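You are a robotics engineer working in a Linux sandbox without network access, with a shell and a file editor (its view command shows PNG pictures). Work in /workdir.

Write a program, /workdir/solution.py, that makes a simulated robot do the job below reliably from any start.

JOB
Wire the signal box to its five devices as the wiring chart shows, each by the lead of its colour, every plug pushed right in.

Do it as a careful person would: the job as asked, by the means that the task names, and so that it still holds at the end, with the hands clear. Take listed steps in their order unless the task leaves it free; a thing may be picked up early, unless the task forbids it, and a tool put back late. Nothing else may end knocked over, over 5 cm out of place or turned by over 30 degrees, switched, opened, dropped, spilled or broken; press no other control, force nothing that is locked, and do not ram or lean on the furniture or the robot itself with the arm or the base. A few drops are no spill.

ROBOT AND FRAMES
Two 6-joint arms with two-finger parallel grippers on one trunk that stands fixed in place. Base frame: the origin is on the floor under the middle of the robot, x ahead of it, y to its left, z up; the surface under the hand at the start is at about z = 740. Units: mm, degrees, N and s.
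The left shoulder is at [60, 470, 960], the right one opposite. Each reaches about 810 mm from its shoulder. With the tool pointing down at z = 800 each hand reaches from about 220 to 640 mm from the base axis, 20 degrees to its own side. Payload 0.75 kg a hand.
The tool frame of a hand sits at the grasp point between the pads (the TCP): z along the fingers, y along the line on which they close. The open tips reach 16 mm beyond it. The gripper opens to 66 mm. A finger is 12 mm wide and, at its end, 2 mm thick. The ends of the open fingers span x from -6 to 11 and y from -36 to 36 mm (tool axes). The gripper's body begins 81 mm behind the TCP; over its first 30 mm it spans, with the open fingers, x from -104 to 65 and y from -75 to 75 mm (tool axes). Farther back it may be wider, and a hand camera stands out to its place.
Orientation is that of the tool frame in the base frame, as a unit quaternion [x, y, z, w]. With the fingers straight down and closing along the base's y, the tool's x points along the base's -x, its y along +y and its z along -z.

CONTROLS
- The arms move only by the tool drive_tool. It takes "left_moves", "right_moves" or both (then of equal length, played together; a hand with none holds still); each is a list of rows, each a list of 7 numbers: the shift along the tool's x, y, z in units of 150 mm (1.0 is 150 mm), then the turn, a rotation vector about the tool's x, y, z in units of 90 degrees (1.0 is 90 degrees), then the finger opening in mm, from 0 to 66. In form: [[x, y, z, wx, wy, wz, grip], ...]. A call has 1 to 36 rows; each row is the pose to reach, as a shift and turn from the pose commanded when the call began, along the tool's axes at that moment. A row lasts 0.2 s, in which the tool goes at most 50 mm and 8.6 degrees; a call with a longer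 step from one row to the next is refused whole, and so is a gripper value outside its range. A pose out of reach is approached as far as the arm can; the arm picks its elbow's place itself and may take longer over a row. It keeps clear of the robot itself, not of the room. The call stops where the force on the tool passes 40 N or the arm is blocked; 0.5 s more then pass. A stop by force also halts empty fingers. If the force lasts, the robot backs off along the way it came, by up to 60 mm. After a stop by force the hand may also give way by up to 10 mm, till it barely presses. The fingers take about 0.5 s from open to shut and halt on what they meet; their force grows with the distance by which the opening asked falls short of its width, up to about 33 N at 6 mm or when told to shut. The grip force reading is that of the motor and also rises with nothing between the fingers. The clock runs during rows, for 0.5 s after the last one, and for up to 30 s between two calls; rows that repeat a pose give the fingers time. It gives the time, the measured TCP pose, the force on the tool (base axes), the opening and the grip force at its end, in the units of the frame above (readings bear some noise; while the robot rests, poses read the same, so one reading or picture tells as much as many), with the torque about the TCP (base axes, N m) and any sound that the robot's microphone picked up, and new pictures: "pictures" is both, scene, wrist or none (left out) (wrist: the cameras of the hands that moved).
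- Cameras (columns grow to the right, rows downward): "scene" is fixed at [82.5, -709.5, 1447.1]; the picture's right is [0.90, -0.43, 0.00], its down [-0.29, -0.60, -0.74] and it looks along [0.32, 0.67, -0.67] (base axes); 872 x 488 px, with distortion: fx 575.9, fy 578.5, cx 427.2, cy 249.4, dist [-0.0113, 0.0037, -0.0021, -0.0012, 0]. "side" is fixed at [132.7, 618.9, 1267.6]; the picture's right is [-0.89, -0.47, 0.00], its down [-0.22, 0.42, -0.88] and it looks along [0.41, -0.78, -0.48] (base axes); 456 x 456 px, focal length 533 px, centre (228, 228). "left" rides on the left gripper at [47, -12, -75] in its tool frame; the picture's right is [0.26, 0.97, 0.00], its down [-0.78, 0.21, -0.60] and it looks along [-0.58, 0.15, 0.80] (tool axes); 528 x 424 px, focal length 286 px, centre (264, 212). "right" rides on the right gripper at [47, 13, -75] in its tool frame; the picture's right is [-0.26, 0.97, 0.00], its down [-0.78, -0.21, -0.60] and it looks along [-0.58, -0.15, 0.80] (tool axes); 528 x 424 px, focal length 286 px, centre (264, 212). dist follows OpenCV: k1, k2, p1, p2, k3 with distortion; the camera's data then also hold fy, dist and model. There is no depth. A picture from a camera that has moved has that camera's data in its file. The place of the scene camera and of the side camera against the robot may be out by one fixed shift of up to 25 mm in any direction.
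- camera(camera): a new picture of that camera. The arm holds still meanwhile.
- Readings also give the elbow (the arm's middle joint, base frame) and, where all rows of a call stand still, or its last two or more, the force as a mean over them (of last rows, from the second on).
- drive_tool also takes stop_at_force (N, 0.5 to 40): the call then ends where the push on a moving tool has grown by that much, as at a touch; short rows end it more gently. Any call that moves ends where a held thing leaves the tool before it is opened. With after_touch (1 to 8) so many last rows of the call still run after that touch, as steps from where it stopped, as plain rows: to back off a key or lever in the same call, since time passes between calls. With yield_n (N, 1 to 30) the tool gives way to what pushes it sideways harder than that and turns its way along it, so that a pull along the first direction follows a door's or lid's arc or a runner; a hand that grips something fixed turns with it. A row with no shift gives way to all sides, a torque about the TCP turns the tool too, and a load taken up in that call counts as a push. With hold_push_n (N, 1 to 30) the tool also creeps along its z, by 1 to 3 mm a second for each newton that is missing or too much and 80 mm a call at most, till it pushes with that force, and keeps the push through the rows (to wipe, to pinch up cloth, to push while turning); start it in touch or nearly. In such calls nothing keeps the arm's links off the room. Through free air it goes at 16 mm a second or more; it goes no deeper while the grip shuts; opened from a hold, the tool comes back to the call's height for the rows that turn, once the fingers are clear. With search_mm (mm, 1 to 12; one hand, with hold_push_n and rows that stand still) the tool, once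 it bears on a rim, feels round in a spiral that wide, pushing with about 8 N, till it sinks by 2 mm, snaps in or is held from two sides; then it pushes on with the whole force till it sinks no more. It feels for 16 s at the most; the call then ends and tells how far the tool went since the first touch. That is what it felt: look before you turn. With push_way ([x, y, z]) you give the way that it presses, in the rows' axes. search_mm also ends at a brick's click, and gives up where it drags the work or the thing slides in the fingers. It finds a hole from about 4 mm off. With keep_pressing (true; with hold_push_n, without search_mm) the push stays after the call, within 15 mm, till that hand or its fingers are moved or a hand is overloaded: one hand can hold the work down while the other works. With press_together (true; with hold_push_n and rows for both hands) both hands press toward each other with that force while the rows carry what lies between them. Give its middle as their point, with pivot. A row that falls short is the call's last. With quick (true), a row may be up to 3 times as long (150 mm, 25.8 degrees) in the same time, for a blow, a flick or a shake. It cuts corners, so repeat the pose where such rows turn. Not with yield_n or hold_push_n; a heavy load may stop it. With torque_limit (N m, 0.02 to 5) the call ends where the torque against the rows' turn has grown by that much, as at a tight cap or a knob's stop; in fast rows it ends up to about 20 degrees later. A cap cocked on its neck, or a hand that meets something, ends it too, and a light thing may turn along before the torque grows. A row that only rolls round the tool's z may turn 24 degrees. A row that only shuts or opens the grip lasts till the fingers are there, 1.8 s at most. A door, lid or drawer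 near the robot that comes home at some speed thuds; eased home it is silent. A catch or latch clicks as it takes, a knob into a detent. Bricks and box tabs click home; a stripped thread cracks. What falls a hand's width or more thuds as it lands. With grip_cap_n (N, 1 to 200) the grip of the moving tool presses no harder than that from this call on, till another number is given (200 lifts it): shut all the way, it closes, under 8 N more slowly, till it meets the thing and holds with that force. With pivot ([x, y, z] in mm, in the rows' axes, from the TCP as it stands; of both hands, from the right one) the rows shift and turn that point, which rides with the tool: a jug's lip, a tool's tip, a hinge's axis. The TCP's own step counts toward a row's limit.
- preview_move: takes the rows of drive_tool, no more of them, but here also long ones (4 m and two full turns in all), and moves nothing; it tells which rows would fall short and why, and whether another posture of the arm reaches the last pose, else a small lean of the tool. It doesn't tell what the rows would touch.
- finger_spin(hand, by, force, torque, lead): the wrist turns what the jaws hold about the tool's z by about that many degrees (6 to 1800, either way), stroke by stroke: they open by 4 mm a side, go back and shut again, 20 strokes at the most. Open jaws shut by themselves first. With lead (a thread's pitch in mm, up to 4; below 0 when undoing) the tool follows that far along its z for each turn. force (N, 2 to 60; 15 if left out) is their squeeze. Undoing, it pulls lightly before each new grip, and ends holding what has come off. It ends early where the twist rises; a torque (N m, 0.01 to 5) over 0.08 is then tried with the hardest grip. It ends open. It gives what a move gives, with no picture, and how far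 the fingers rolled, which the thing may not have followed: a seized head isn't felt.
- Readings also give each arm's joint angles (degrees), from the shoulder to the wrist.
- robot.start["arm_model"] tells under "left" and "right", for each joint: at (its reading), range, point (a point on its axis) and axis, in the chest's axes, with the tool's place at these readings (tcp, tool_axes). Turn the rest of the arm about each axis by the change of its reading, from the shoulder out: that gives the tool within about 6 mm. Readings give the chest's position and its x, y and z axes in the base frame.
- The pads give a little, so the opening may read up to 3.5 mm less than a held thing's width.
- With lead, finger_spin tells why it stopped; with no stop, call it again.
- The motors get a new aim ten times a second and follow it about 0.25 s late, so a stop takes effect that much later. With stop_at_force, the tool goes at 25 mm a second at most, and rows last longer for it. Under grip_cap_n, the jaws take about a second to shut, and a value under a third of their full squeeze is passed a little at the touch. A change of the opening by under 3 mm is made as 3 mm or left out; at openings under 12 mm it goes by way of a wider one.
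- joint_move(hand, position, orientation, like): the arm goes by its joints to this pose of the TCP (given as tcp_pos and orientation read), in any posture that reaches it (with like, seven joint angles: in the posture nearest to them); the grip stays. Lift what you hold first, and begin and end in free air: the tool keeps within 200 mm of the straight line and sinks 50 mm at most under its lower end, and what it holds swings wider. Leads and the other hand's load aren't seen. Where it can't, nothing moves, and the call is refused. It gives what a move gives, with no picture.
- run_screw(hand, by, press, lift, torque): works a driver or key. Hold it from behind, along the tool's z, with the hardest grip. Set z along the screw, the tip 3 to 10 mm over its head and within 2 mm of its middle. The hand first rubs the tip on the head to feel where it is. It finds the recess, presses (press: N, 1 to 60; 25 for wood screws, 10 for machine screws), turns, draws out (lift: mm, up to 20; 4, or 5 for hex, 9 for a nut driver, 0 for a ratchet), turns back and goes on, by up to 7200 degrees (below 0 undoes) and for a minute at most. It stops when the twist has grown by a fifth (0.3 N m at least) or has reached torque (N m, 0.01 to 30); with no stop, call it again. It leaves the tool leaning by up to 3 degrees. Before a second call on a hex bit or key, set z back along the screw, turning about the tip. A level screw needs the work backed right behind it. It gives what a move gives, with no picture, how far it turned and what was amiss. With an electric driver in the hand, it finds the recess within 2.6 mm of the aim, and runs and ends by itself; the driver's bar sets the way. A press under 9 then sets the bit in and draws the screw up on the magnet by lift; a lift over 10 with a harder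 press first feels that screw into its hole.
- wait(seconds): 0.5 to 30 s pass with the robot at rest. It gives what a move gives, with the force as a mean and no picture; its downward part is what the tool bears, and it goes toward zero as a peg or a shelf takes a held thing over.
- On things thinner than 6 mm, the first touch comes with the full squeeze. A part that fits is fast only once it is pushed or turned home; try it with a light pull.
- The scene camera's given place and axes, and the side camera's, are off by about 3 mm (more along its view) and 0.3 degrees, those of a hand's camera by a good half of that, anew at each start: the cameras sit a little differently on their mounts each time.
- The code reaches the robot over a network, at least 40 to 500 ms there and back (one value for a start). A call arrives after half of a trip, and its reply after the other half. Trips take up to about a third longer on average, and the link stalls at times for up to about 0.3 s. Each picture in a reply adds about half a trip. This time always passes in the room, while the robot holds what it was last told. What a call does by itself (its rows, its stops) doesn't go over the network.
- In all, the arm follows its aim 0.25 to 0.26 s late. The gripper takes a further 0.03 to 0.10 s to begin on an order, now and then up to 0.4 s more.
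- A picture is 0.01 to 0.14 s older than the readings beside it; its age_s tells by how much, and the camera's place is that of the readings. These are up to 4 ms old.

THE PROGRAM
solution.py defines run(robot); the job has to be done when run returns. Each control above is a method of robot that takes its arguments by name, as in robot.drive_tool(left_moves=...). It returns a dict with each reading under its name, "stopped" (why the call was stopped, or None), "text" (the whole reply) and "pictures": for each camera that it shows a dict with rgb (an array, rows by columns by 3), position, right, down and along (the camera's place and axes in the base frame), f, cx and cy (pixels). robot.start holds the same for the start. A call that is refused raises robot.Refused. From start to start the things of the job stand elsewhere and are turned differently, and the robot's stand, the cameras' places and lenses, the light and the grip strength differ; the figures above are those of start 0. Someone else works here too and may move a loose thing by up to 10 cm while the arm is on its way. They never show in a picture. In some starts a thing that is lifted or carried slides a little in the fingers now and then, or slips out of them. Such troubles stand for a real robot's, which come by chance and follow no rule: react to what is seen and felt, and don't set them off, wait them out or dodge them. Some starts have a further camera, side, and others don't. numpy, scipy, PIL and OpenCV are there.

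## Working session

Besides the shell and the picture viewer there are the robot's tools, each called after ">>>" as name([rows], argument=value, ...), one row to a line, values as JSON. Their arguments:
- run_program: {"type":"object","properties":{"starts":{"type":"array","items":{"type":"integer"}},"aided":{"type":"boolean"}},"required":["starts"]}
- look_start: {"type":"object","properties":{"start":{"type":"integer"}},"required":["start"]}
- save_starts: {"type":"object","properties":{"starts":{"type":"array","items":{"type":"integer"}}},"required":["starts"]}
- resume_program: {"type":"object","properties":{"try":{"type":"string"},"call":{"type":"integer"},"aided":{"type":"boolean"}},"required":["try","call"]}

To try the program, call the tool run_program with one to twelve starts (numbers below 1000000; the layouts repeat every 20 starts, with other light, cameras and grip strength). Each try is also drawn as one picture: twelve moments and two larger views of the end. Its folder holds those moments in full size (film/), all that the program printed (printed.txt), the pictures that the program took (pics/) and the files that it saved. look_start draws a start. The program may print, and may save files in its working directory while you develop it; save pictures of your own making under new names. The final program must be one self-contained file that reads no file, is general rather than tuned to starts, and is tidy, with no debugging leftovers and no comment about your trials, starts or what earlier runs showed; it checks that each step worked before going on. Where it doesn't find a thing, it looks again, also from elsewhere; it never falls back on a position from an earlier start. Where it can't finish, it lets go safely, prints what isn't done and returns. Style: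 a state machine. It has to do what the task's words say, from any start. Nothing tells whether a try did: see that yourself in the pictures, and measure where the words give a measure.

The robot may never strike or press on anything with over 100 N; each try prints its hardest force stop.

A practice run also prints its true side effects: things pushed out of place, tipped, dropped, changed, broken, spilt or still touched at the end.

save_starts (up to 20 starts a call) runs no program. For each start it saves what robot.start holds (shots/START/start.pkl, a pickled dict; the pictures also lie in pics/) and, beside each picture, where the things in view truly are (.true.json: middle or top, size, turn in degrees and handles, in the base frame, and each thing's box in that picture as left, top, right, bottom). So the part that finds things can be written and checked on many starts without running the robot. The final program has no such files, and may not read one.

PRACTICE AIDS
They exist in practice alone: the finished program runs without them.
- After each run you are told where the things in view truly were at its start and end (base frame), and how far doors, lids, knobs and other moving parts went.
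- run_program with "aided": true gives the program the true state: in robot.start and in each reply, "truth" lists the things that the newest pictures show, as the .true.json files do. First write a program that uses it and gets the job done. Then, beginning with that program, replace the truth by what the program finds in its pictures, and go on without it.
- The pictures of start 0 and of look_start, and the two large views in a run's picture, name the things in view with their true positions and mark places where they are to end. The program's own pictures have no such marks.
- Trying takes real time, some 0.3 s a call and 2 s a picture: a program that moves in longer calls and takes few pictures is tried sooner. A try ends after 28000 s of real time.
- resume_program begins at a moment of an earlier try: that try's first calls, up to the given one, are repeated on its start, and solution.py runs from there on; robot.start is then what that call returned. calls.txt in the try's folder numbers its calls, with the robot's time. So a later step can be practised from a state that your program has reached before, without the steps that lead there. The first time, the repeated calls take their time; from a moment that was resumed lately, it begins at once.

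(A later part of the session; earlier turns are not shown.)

View /workdir/v/z.png

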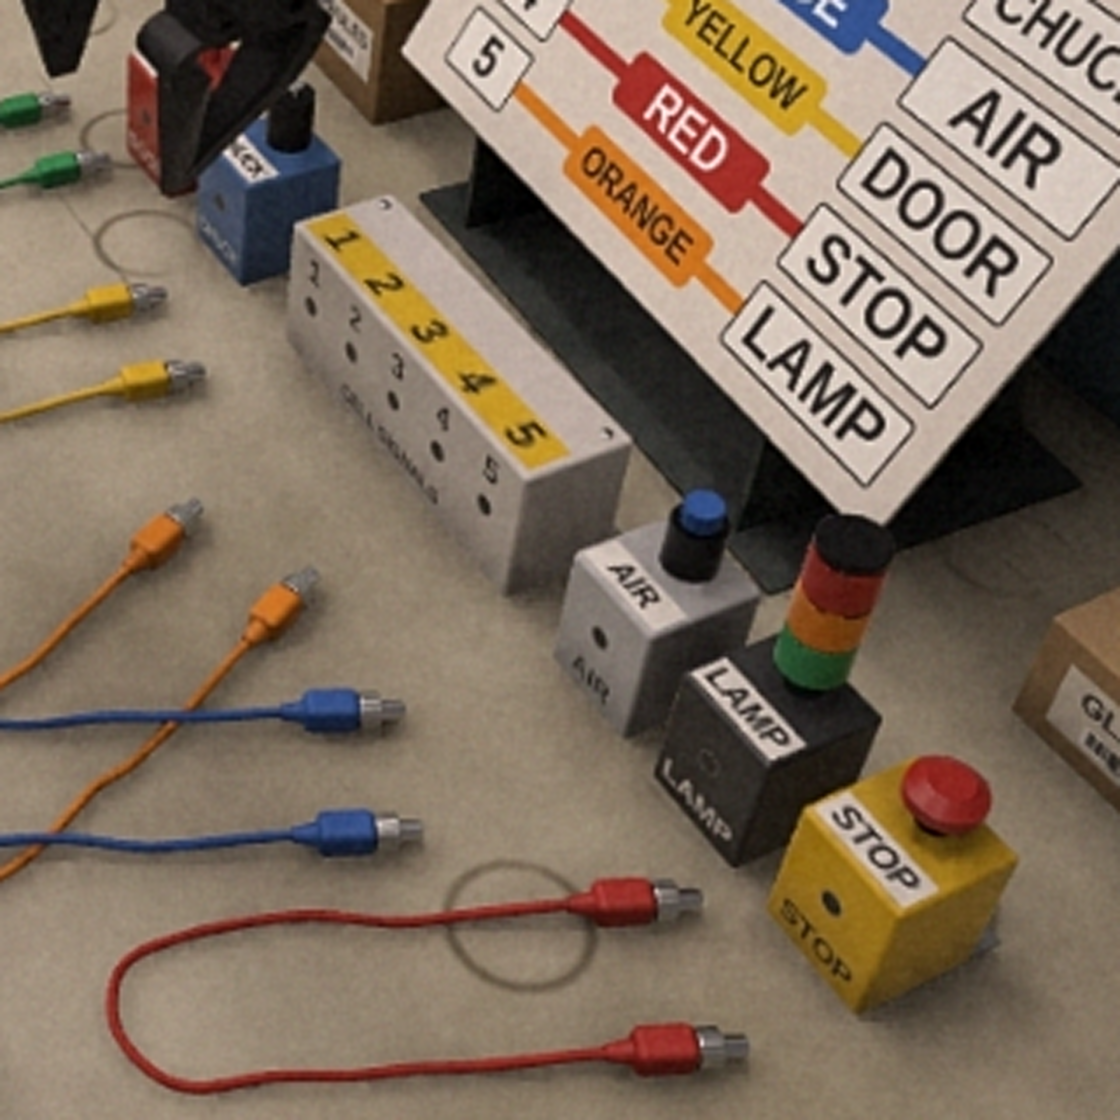

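View /workdir/v/sc0.png

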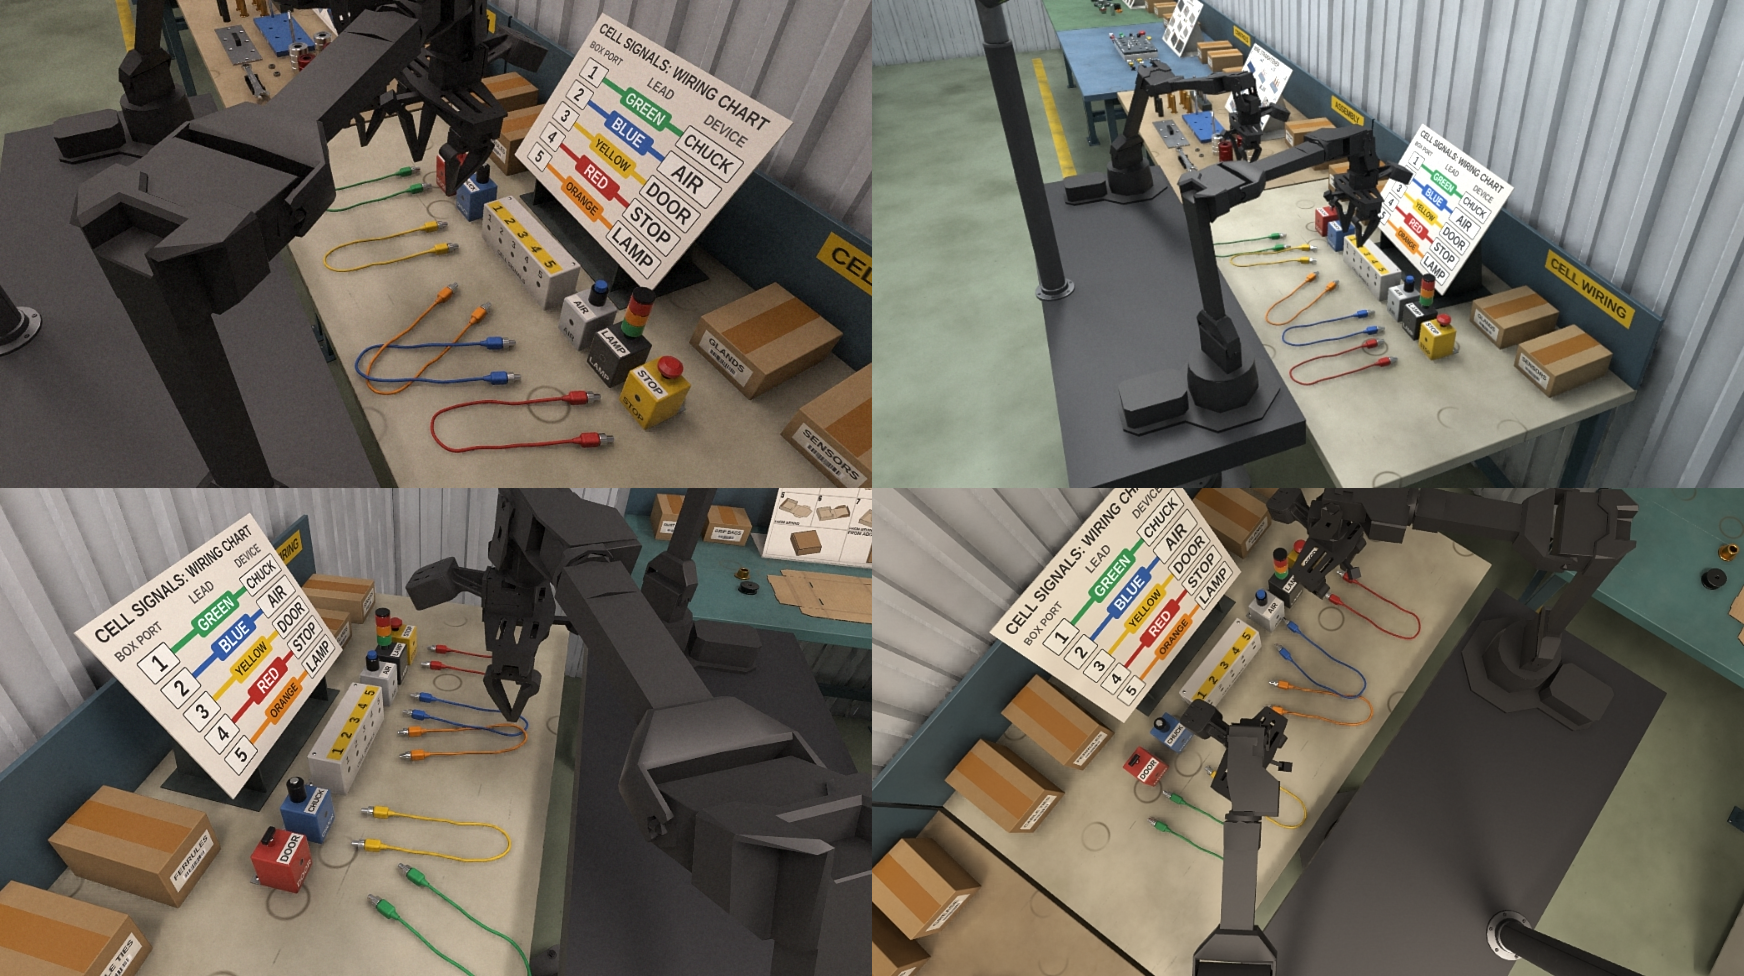

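View /workdir/v/sc1.png

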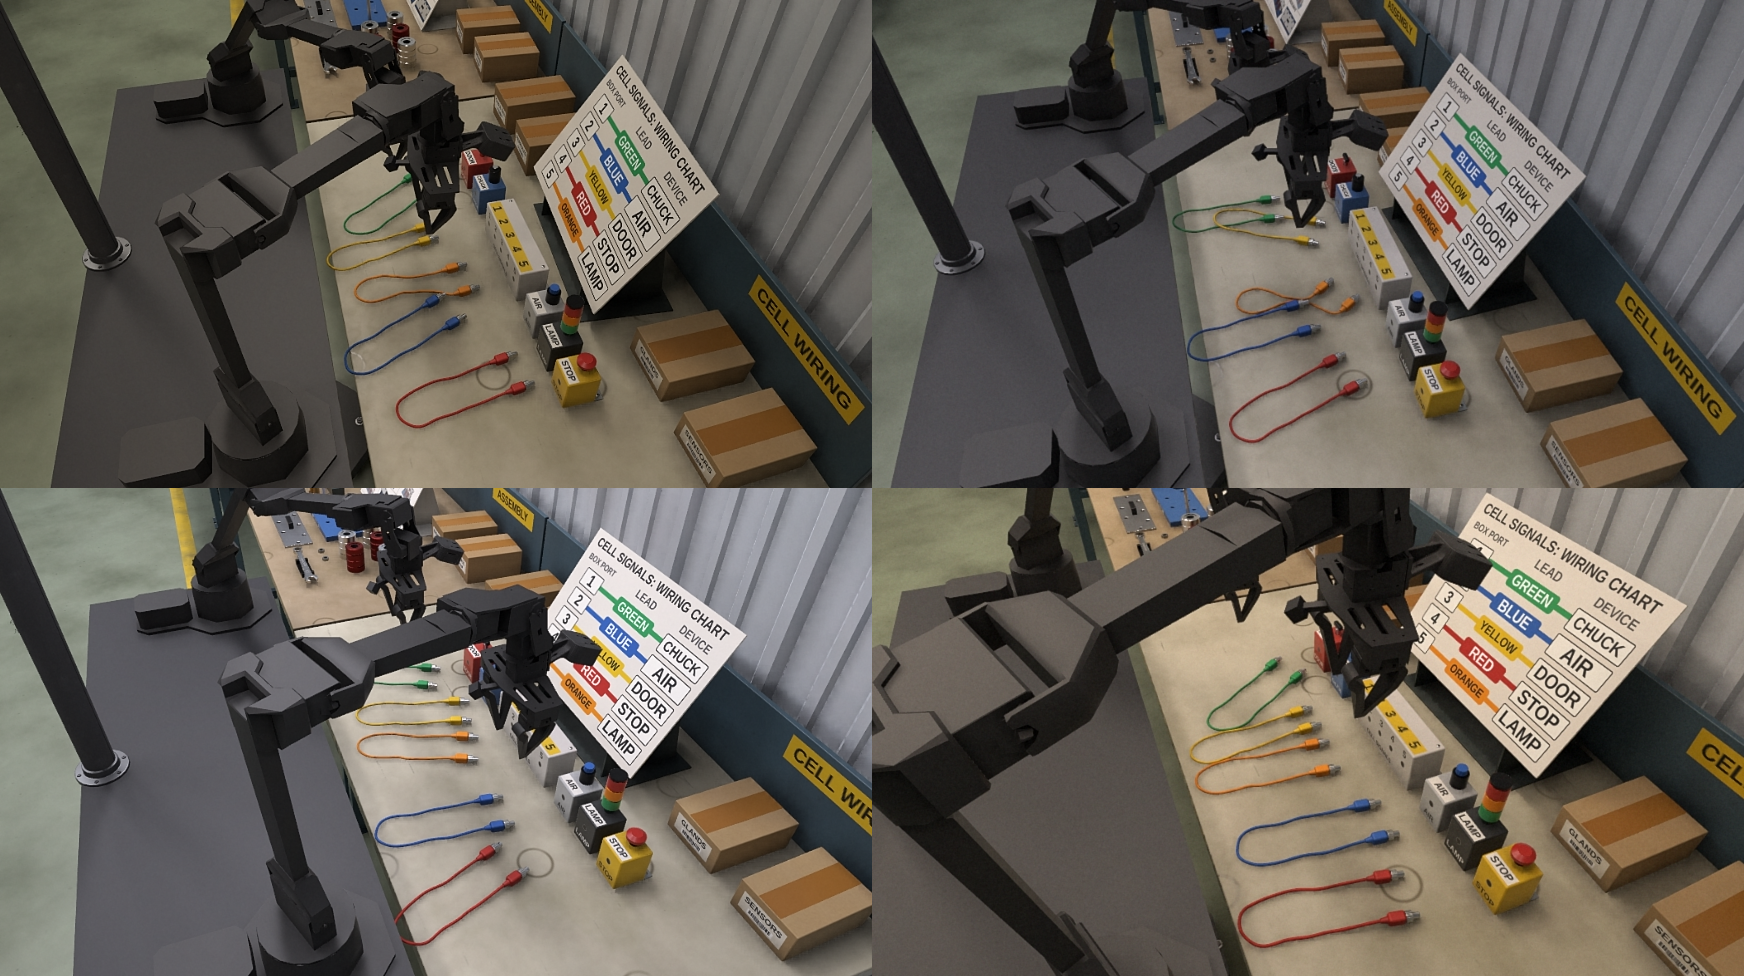

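View /workdir/v/sc2.png

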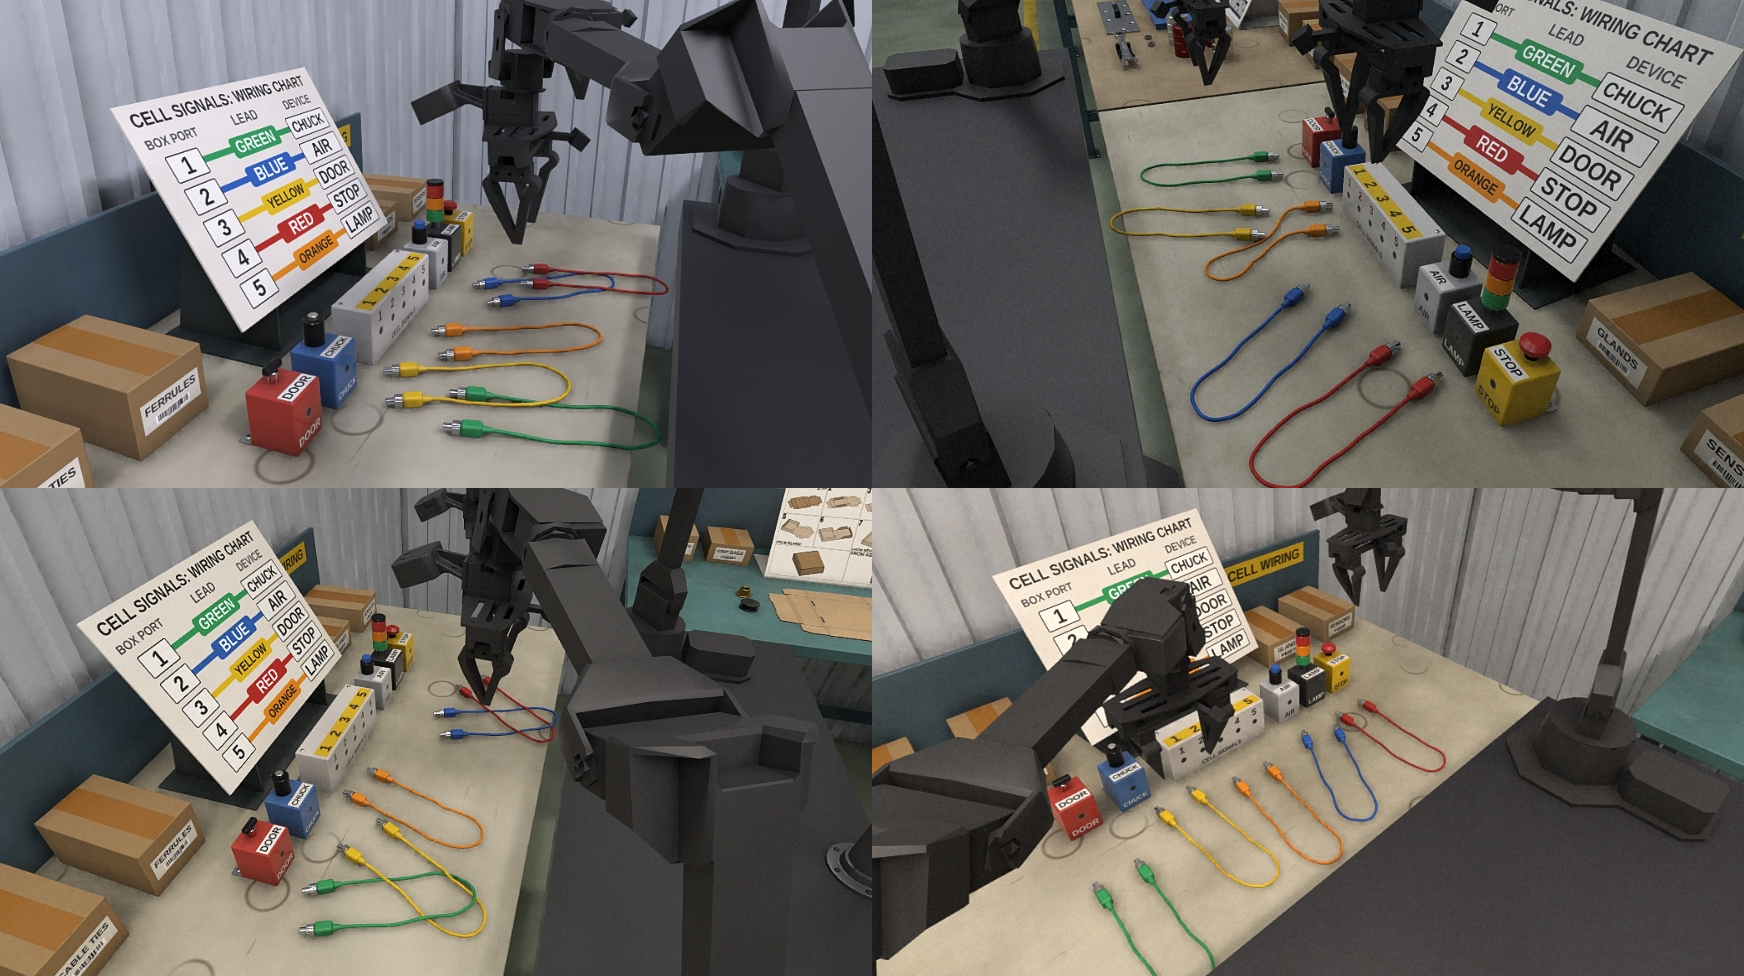

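View /workdir/v/sc3.png

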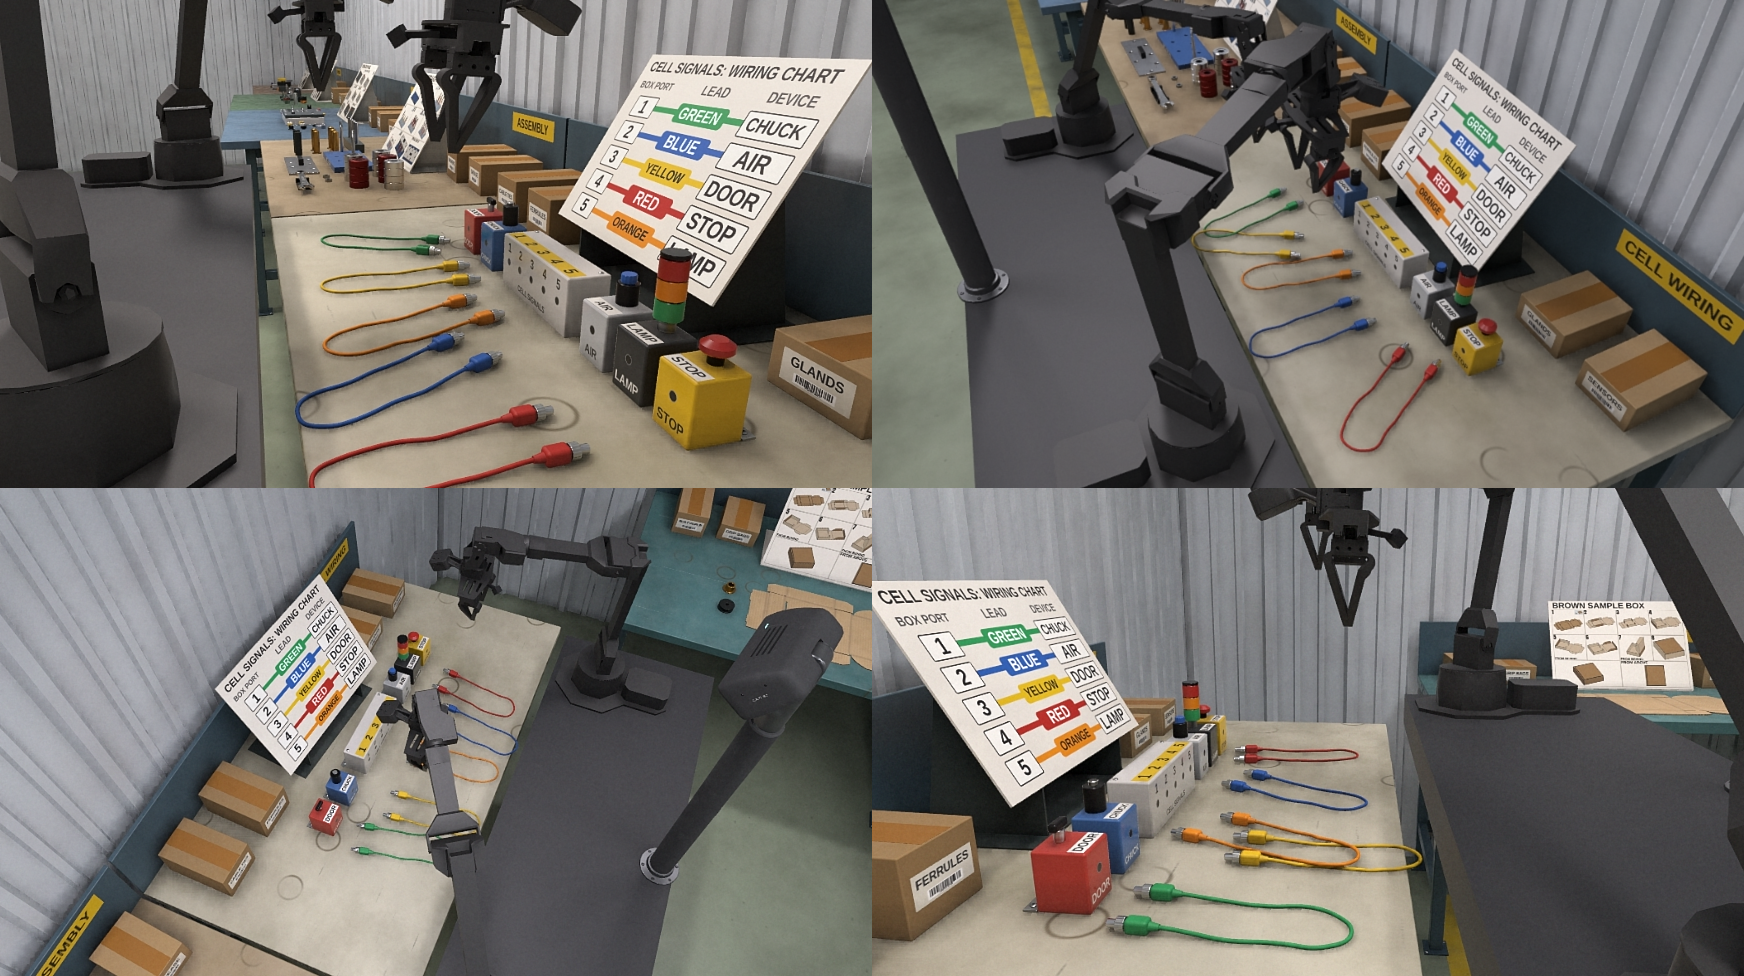

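View /workdir/v/sc4.png

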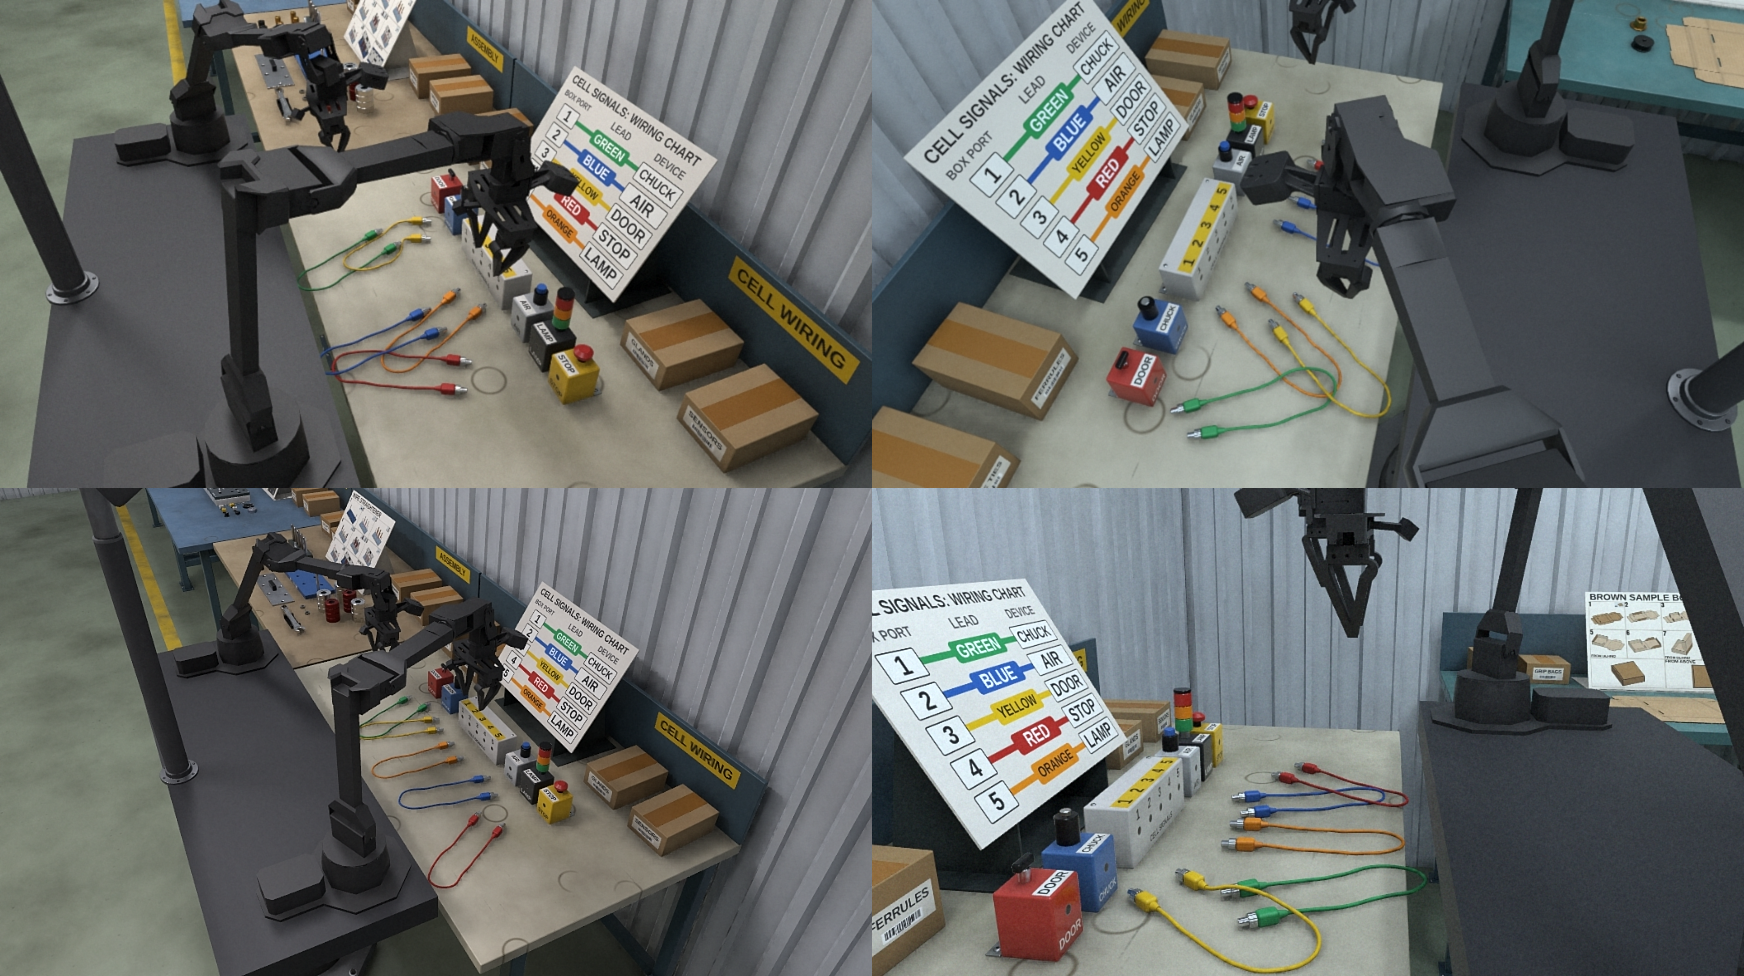

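```bash
cd /workdir; python3 -c "
import json,pickle,glob
names=set()
for i in range(20):
    s=pickle.load(open(f'shots/{i}/start.pkl','rb'))
    th={}
    for f in glob.glob(f'shots/{i}/pics/*.true.json'):
        for t in json.load(open(f))['things']:
            names.add(t['name'])
            if 'plug' in t['name']: th[tuple(t['centre'])]=t
    print(i,s['left_tcp_pos'],s['right_tcp_pos'])
    print('   ',' '.join('%s(%d,%d,%d|%d,%d)'%(t['name'][0],*t['centre'],t['yaw']+90,t['tilt']) for k,t in sorted(th.items(),key=lambda a:(a[1]['name'],-a[0][1]))))
print(names)
"
```

```text
0 [348.2, 62.8, 983.4] [341.1, -242.5, 1095.0]
    b(444,-255,748|-23,88) b(417,-314,748|-23,90) g(511,234,748|-4,90) g(506,168,748|-4,90) o(421,-122,748|25,90) o(449,-186,748|26,90) r(500,-392,748|-23,90) r(475,-453,748|-23,90) y(479,43,748|-10,90) y(468,-22,748|-10,90)
1 [287.0, 40.9, 1063.4] [372.3, -382.2, 1070.7]
    b(487,-263,748|-7,90) b(479,-328,748|-7,90) g(425,168,748|-11,90) g(412,103,748|-11,90) o(433,-63,748|29,90) o(465,-121,748|29,90) r(454,-371,748|-3,90) r(451,-437,748|-3,90) y(481,72,748|-25,90) y(453,13,748|-25,90)
2 [285.2, 55.2, 1066.5] [328.5, -259.5, 1095.2]
    b(490,-245,748|-3,89) b(491,-302,748|0,90) g(422,167,748|-24,90) g(396,107,748|-24,90) o(462,-132,748|22,90) o(484,-192,748|21,90) r(498,-417,748|3,90) r(502,-483,748|3,90) y(476,75,748|7,90) y(484,9,748|7,90)
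3 [353.1, 24.5, 983.0] [431.5, -306.8, 1032.1]
    b(498,-240,748|-11,90) b(521,-303,748|-6,90) g(488,236,748|8,90) g(498,170,748|8,90) o(433,-113,748|26,90) o(456,-170,748|23,90) r(481,-416,748|3,90) r(485,-482,748|3,90) y(456,79,748|-2,90) y(454,13,748|-2,90)
4 [353.9, 13.2, 982.4] [356.5, -282.9, 1076.3]
    b(393,-186,748|22,90) b(418,-247,748|22,90) g(430,192,748|32,90) g(457,131,748|32,90) o(455,-113,748|7,90) o(462,-178,748|6,90) r(483,-349,748|8,90) r(492,-414,748|8,90) y(421,18,748|7,90) y(417,-24,748|8,90)
5 [350.7, 50.5, 1018.3] [371.5, -292.8, 1092.5]
    b(395,-180,748|5,90) b(403,-245,748|7,90) g(410,143,748|-4,90) g(404,77,748|-5,90) o(461,-143,748|35,90) o(499,-197,748|34,90) r(431,-320,748|17,90) r(451,-383,748|17,90) y(490,45,748|-29,90) y(459,-13,748|-29,90)
6 [352.8, 31.7, 1004.4] [390.4, -356.9, 1030.4]
    b(438,-221,748|-7,90) b(430,-286,748|-7,90) g(476,202,748|-27,90) g(446,144,748|-27,90) o(463,-47,748|-24,90) o(436,-107,748|-24,90) r(389,-331,748|18,90) r(409,-393,748|18,90) y(490,67,748|-19,90) y(469,4,748|-19,90)
7 [350.6, 50.1, 983.6] [360.8, -348.7, 1107.2]
    b(469,-231,748|-8,90) b(466,-297,748|-6,90) g(459,184,748|32,90) g(491,126,748|33,90) o(448,-72,748|-7,90) o(440,-138,748|-7,90) r(438,-361,748|-12,90) r(425,-426,748|-12,90) y(454,21,748|2,90) y(452,-28,748|2,90)
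8 [353.5, 17.7, 982.6] [337.5, -247.4, 1088.6]
    b(433,-245,748|35,90) b(473,-297,748|38,90) g(393,76,748|12,90) g(407,12,748|12,90) o(451,-70,748|29,90) o(483,-127,748|29,90) r(397,-326,748|15,89) r(408,-388,748|12,89) y(475,51,748|26,90) y(504,-9,748|26,90)
9 [351.9, 39.8, 983.0] [421.7, -332.8, 1048.9]
    b(408,-195,748|34,90) b(445,-249,748|34,90) g(478,177,748|-12,90) g(465,112,748|-12,90) o(509,-6,748|-13,90) o(494,-70,748|-13,90) r(473,-330,748|21,90) r(497,-392,748|21,90) y(410,15,748|-22,90) y(385,-46,748|-22,90)
10 [287.1, 44.2, 1060.2] [352.8, -267.2, 1036.6]
    b(391,-220,748|21,90) b(421,-282,748|25,90) g(460,226,748|23,90) g(485,167,748|30,90) o(505,-14,748|-15,90) o(488,-77,748|-15,90) r(405,-371,748|-38,89) r(366,-424,748|-39,89) y(468,96,748|-21,89) y(431,32,748|-26,89)
11 [348.3, 61.9, 983.4] [437.9, -373.1, 1028.6]
    b(471,-265,748|-26,90) b(441,-324,748|-26,90) g(420,189,748|-3,90) g(417,123,748|-3,90) o(458,-93,748|-7,90) o(450,-159,748|-7,90) r(466,-365,748|-2,90) r(464,-431,748|-2,90) y(489,42,748|4,90) y(493,-24,748|4,90)
12 [286.2, 48.0, 1047.1] [372.2, -283.5, 1010.8]
    b(400,-206,748|24,90) b(426,-266,748|24,90) g(504,203,748|-31,90) g(470,147,748|-31,90) o(456,-87,748|15,90) o(473,-151,748|15,90) r(430,-383,748|3,90) r(434,-449,748|3,90) y(492,56,748|-4,90) y(488,-9,748|-4,90)
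13 [348.0, 62.9, 1002.6] [318.0, -272.3, 1112.4]
    b(434,-220,748|1,90) b(435,-286,748|1,90) g(444,180,748|14,90) g(461,116,748|11,90) o(484,-85,748|-12,90) o(470,-150,748|-12,90) r(462,-373,748|30,90) r(495,-431,748|30,90) y(413,12,748|-29,90) y(380,-45,748|-31,90)
14 [353.8, 0.2, 982.6] [384.1, -366.6, 1093.2]
    b(426,-232,748|-7,90) b(418,-298,748|-7,90) g(466,189,748|13,90) g(481,124,748|13,90) o(439,-91,748|5,90) o(445,-157,748|5,90) r(470,-350,748|-8,90) r(461,-416,748|-8,90) y(432,75,748|7,90) y(440,9,748|7,90)
15 [289.9, 11.5, 1044.1] [349.8, -361.7, 1110.7]
    b(479,-220,748|-23,90) b(453,-281,748|-23,90) g(495,201,748|-3,90) g(492,135,748|-3,90) o(501,-18,748|-17,90) o(447,-80,748|-16,90) r(487,-372,748|10,90) r(498,-437,748|10,90) y(411,43,748|-3,90) y(413,-18,748|-3,90)
16 [289.7, 9.9, 1036.6] [440.3, -364.9, 1017.6]
    b(393,-184,748|15,90) b(403,-243,748|8,87) g(379,90,748|23,90) g(405,30,748|25,90) o(469,-156,748|29,90) o(500,-215,748|28,90) r(417,-322,748|-28,89) r(384,-379,748|-25,90) y(495,101,748|-21,90) y(471,39,748|-21,90)
17 [285.0, 53.0, 1053.7] [438.4, -381.3, 1023.5]
    b(450,-209,748|-11,90) b(437,-273,748|-11,90) g(457,196,748|24,90) g(496,167,748|32,90) o(492,2,748|-34,90) o(458,-57,748|-27,90) r(429,-377,748|-14,90) r(413,-441,748|-14,90) y(400,4,748|-40,90) y(373,-57,748|-33,90)
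18 [349.3, 56.5, 983.5] [400.8, -331.5, 1071.1]
    b(482,-259,748|-15,90) b(465,-323,748|-15,90) g(460,155,748|14,90) g(493,94,748|20,90) o(466,-95,748|-7,90) o(458,-161,748|-7,90) r(397,-374,748|28,90) r(428,-432,748|28,90) y(481,27,748|-21,89) y(469,-23,748|-17,90)
19 [289.8, 19.2, 1057.1] [344.1, -347.5, 1083.7]
    b(429,-200,748|24,90) b(456,-260,748|21,90) g(368,86,748|30,90) g(401,28,748|30,90) o(430,-90,748|4,90) o(434,-155,748|4,90) r(414,-360,748|-30,89) r(382,-417,748|-29,90) y(505,63,748|-36,90) y(467,9,748|-36,90)
{'orange lead', 'red lead', 'stores carton', 'orange plug', 'red plug', 'green lead', 'yellow lead', 'wiring chart', 'green plug', 'blue plug', 'blue lead', 'yellow plug'}
```

```bash
cd /workdir; python3 -c "
import json,pickle,glob
for i in range(20):
    seen=set()
    for f in glob.glob(f'shots/{i}/pics/*.true.json'):
        for t in json.load(open(f))['things']:
            if t['name'] in('wiring chart','stores carton') and tuple(t['centre']) not in seen:
                seen.add(tuple(t['centre']));t.pop('box');print(i,t)
import cv2,numpy as np
ims=[cv2.imread(f'shots/{i}/pics/000_{c}.png')[::-1,::-1] for i in (3,9,16) for c in ('left','right')]
cv2.imwrite('v/z.png',np.vstack([np.hstack(ims[0::2]),np.hstack(ims[1::2])]))
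for i in range(20):
    s=pickle.load(open(f'shots/{i}/start.pkl','rb'));print(s['pictures']['left']['f'],s['pictures']['right']['f'],s['pictures']['left']['rgb'].shape,s['chest position'],s['chest axes'][0],end=' | ')
"
```

```text
3 {'name': 'wiring chart', 'centre': [753.0, -106.0, 908.0], 'size': [420.0, 190.0, 336.0], 'yaw': -89.0, 'tilt': 0, 'foot_top_z': [740.0, 1076.0]}
4 {'name': 'wiring chart', 'centre': [754.0, -142.0, 908.0], 'size': [420.0, 190.0, 336.0], 'yaw': -95.0, 'tilt': 0, 'foot_top_z': [740.0, 1076.0]}
6 {'name': 'wiring chart', 'centre': [746.0, -106.0, 908.0], 'size': [420.0, 190.0, 336.0], 'yaw': -89.0, 'tilt': 0, 'foot_top_z': [740.0, 1076.0]}
8 {'name': 'wiring chart', 'centre': [762.0, -132.0, 908.0], 'size': [420.0, 190.0, 336.0], 'yaw': -91.0, 'tilt': 0, 'foot_top_z': [740.0, 1076.0]}
9 {'name': 'wiring chart', 'centre': [768.0, -139.0, 908.0], 'size': [420.0, 190.0, 336.0], 'yaw': -83.0, 'tilt': 0, 'foot_top_z': [740.0, 1076.0]}
11 {'name': 'stores carton', 'centre': [794.0, -437.0, 771.0], 'size': [119.0, 162.0, 63.0], 'yaw': -89.0, 'tilt': 0, 'foot_top_z': [740.0, 803.0]}
12 {'name': 'wiring chart', 'centre': [766.0, -130.0, 908.0], 'size': [420.0, 190.0, 336.0], 'yaw': -93.0, 'tilt': 0, 'foot_top_z': [740.0, 1076.0]}
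14 {'name': 'wiring chart', 'centre': [764.0, -123.0, 908.0], 'size': [420.0, 190.0, 336.0], 'yaw': -96.0, 'tilt': 0, 'foot_top_z': [740.0, 1076.0]}
16 {'name': 'stores carton', 'centre': [794.0, -437.0, 771.0], 'size': [119.0, 162.0, 63.0], 'yaw': -89.0, 'tilt': 0, 'foot_top_z': [740.0, 803.0]}
17 {'name': 'stores carton', 'centre': [794.0, -437.0, 771.0], 'size': [119.0, 162.0, 63.0], 'yaw': -89.0, 'tilt': 0, 'foot_top_z': [740.0, 803.0]}
285.6 285.6 (424, 528, 3) [-0.1, -0.1, 960.1] [1.0, 0.0004, 0.0] | 285.6 285.6 (424, 528, 3) [-0.0, 0.0, 959.9] [1.0, 0.0, 0.0] | 285.6 285.6 (424, 528, 3) [-0.1, 0.1, 959.9] [1.0, 0.0, 0.0] | 285.6 285.6 (424, 528, 3) [0.1, -0.2, 959.9] [1.0, 0.0, 0.0] | 285.6 285.6 (424, 528, 3) [0.1, 0.1, 960.0] [1.0, 0.0, 0.0] | 285.6 285.6 (424, 528, 3) [0.1, 0.2, 960.1] [1.0, 0.0, 0.0] | 285.6 285.6 (424, 528, 3) [-0.2, 0.2, 960.0] [1.0, 0.0, 0.0] | 285.6 285.6 (424, 528, 3) [-0.0, -0.1, 960.1] [1.0, 0.0, 0.0] | 285.6 285.6 (424, 528, 3) [-0.1, -0.0, 960.1] [1.0, 0.0004, 0.0] | 285.6 285.6 (424, 528, 3) [0.1, -0.0, 959.9] [1.0, 0.0, 0.0] | 285.6 285.6 (424, 528, 3) [-0.2, 0.1, 960.0] [1.0, 0.0, 0.0] | 285.6 285.6 (424, 528, 3) [0.2, -0.1, 960.0] [1.0, 0.0, 0.0] | 285.6 285.6 (424, 528, 3) [0.1, -0.0, 960.0] [1.0, 0.0, 0.0] | 285.6 285.6 (424, 528, 3) [0.1, -0.0, 959.9] [1.0, 0.0004, 0.0] | 285.6 285.6 (424, 528, 3) [0.0, -0.1, 960.0] [1.0, 0.0, 0.0] | 285.6 285.6 (424, 528, 3) [-0.0, -0.1, 960.0] [1.0, 0.0, 0.0] | 285.6 285.6 (424, 528, 3) [0.1, -0.0, 960.2] [1.0, 0.0, 0.0] | 285.6 285.6 (424, 528, 3) [-0.0, -0.1, 959.9] [1.0, 0.0, 0.0] | 285.6 285.6 (424, 528, 3) [-0.1, 0.2, 960.0] [1.0, 0.0, 0.0] | 285.6 285.6 (424, 528, 3) [-0.2, 0.0, 959.9] [1.0, 0.0, 0.0] | 
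```

View /workdir/v/z.png

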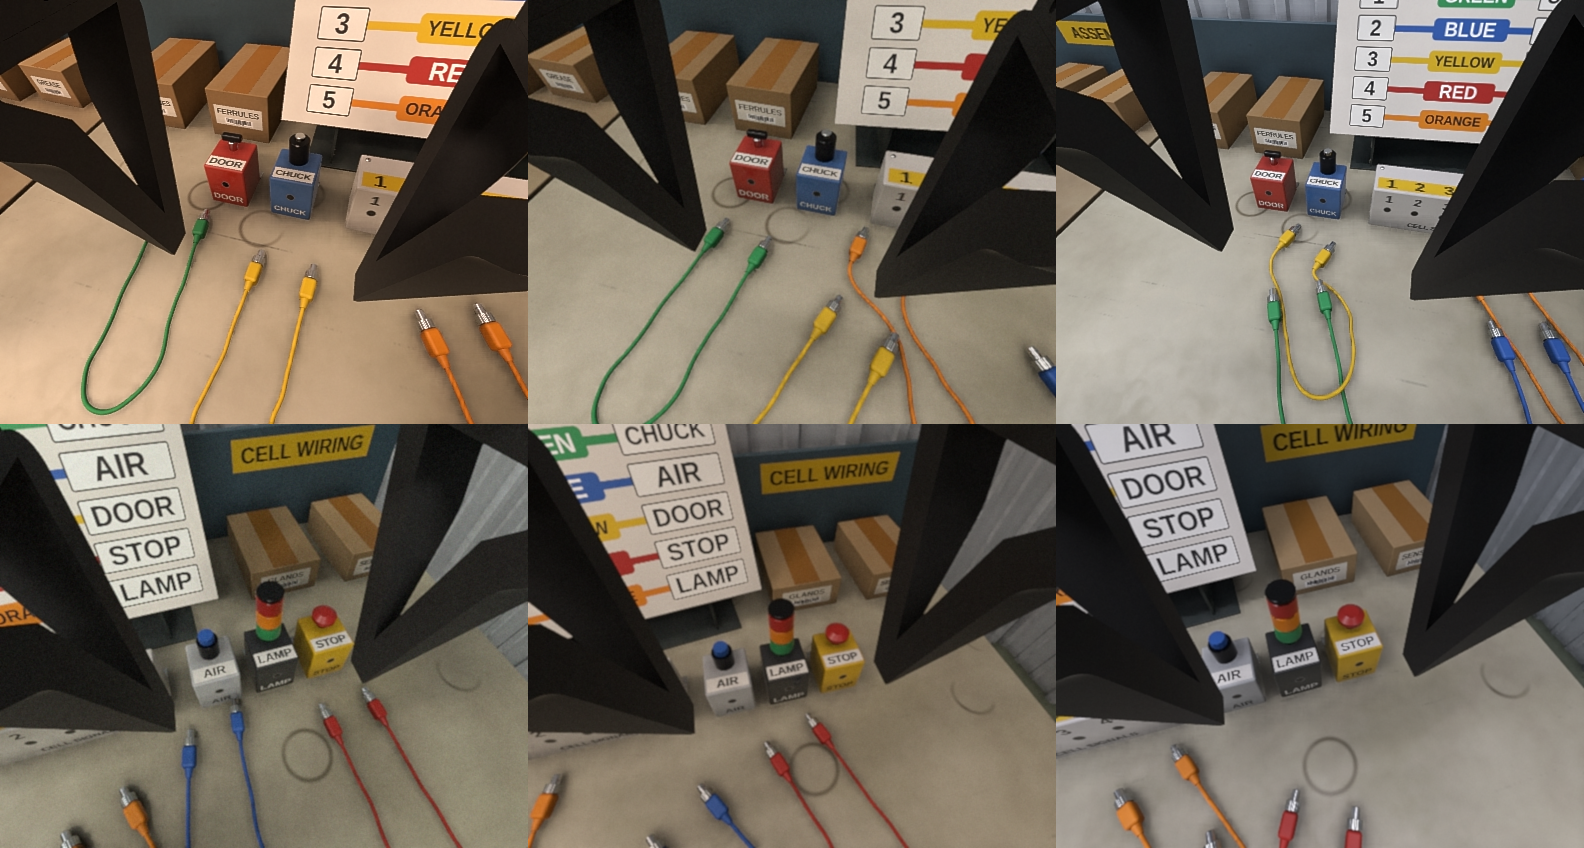

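```bash
cd /workdir; cat > geo.py <<'E'
import numpy as np, cv2, pickle
def proj(c,P):
    P=np.asarray(P,float); d=P-np.array(c['position'])
    x=d@np.array(c['right']);y=d@np.array(c['down']);z=d@np.array(c['along'])
    x=x/z;y=y/z
    if 'dist' in c:
        k1,k2,p1,p2,k3=c['dist'];r2=x*x+y*y;k=1+k1*r2+k2*r2*r2
        x,y=x*k+2*p1*x*y+p2*(r2+2*x*x),y*k+p1*(r2+2*y*y)+2*p2*x*y
    return np.stack([c['f']*x+c['cx'],c.get('fy',c['f'])*y+c['cy']],-1)
def ray(c,uv):
    uv=np.asarray(uv,float)
    x=(uv[...,0]-c['cx'])/c['f'];y=(uv[...,1]-c['cy'])/c.get('fy',c['f'])
    d=x[...,None]*np.array(c['right'])+y[...,None]*np.array(c['down'])+np.array(c['along'])
    return d/np.linalg.norm(d,axis=-1,keepdims=True)
def warp(c,o,u,v,w,h):
    J,I=np.meshgrid(np.arange(w),np.arange(h))
    P=np.array(o)+J[...,None]*np.array(u)+I[...,None]*np.array(v)
    q=proj(c,P).astype(np.float32)
    return cv2.remap(c['rgb'],q[...,0]-.5,q[...,1]-.5,cv2.INTER_CUBIC)
def start(i): return pickle.load(open(f'/workdir/shots/{i}/start.pkl','rb'))
def save(n,im): cv2.imwrite('/workdir/v/'+n+'.png',np.ascontiguousarray(im[...,::-1]))
E
python3 -c "
from geo import *
rows=[]
for i in (0,2,3,4,5,10,13,14,17):
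    s=start(i)
    im=warp(s['pictures']['scene'],[680,260,805],[0,-.5,0],[-.5,0,0],1500,280)
    for y in range(250,-500,-50): cv2.line(im,(2*(260-y),0),(2*(260-y),12),(255,255,0));cv2.putText(im,str(y),(2*(260-y),25),0,.4,(255,255,0))
    for x in (570,): cv2.line(im,(0,2*(680-x)),(1500,2*(680-x)),(0,255,255))
    rows.append(im[:260])
save('z',cv2.resize(np.vstack(rows),None,fx=.7,fy=.7,interpolation=cv2.INTER_AREA))
"
```

```text
(no output)
```

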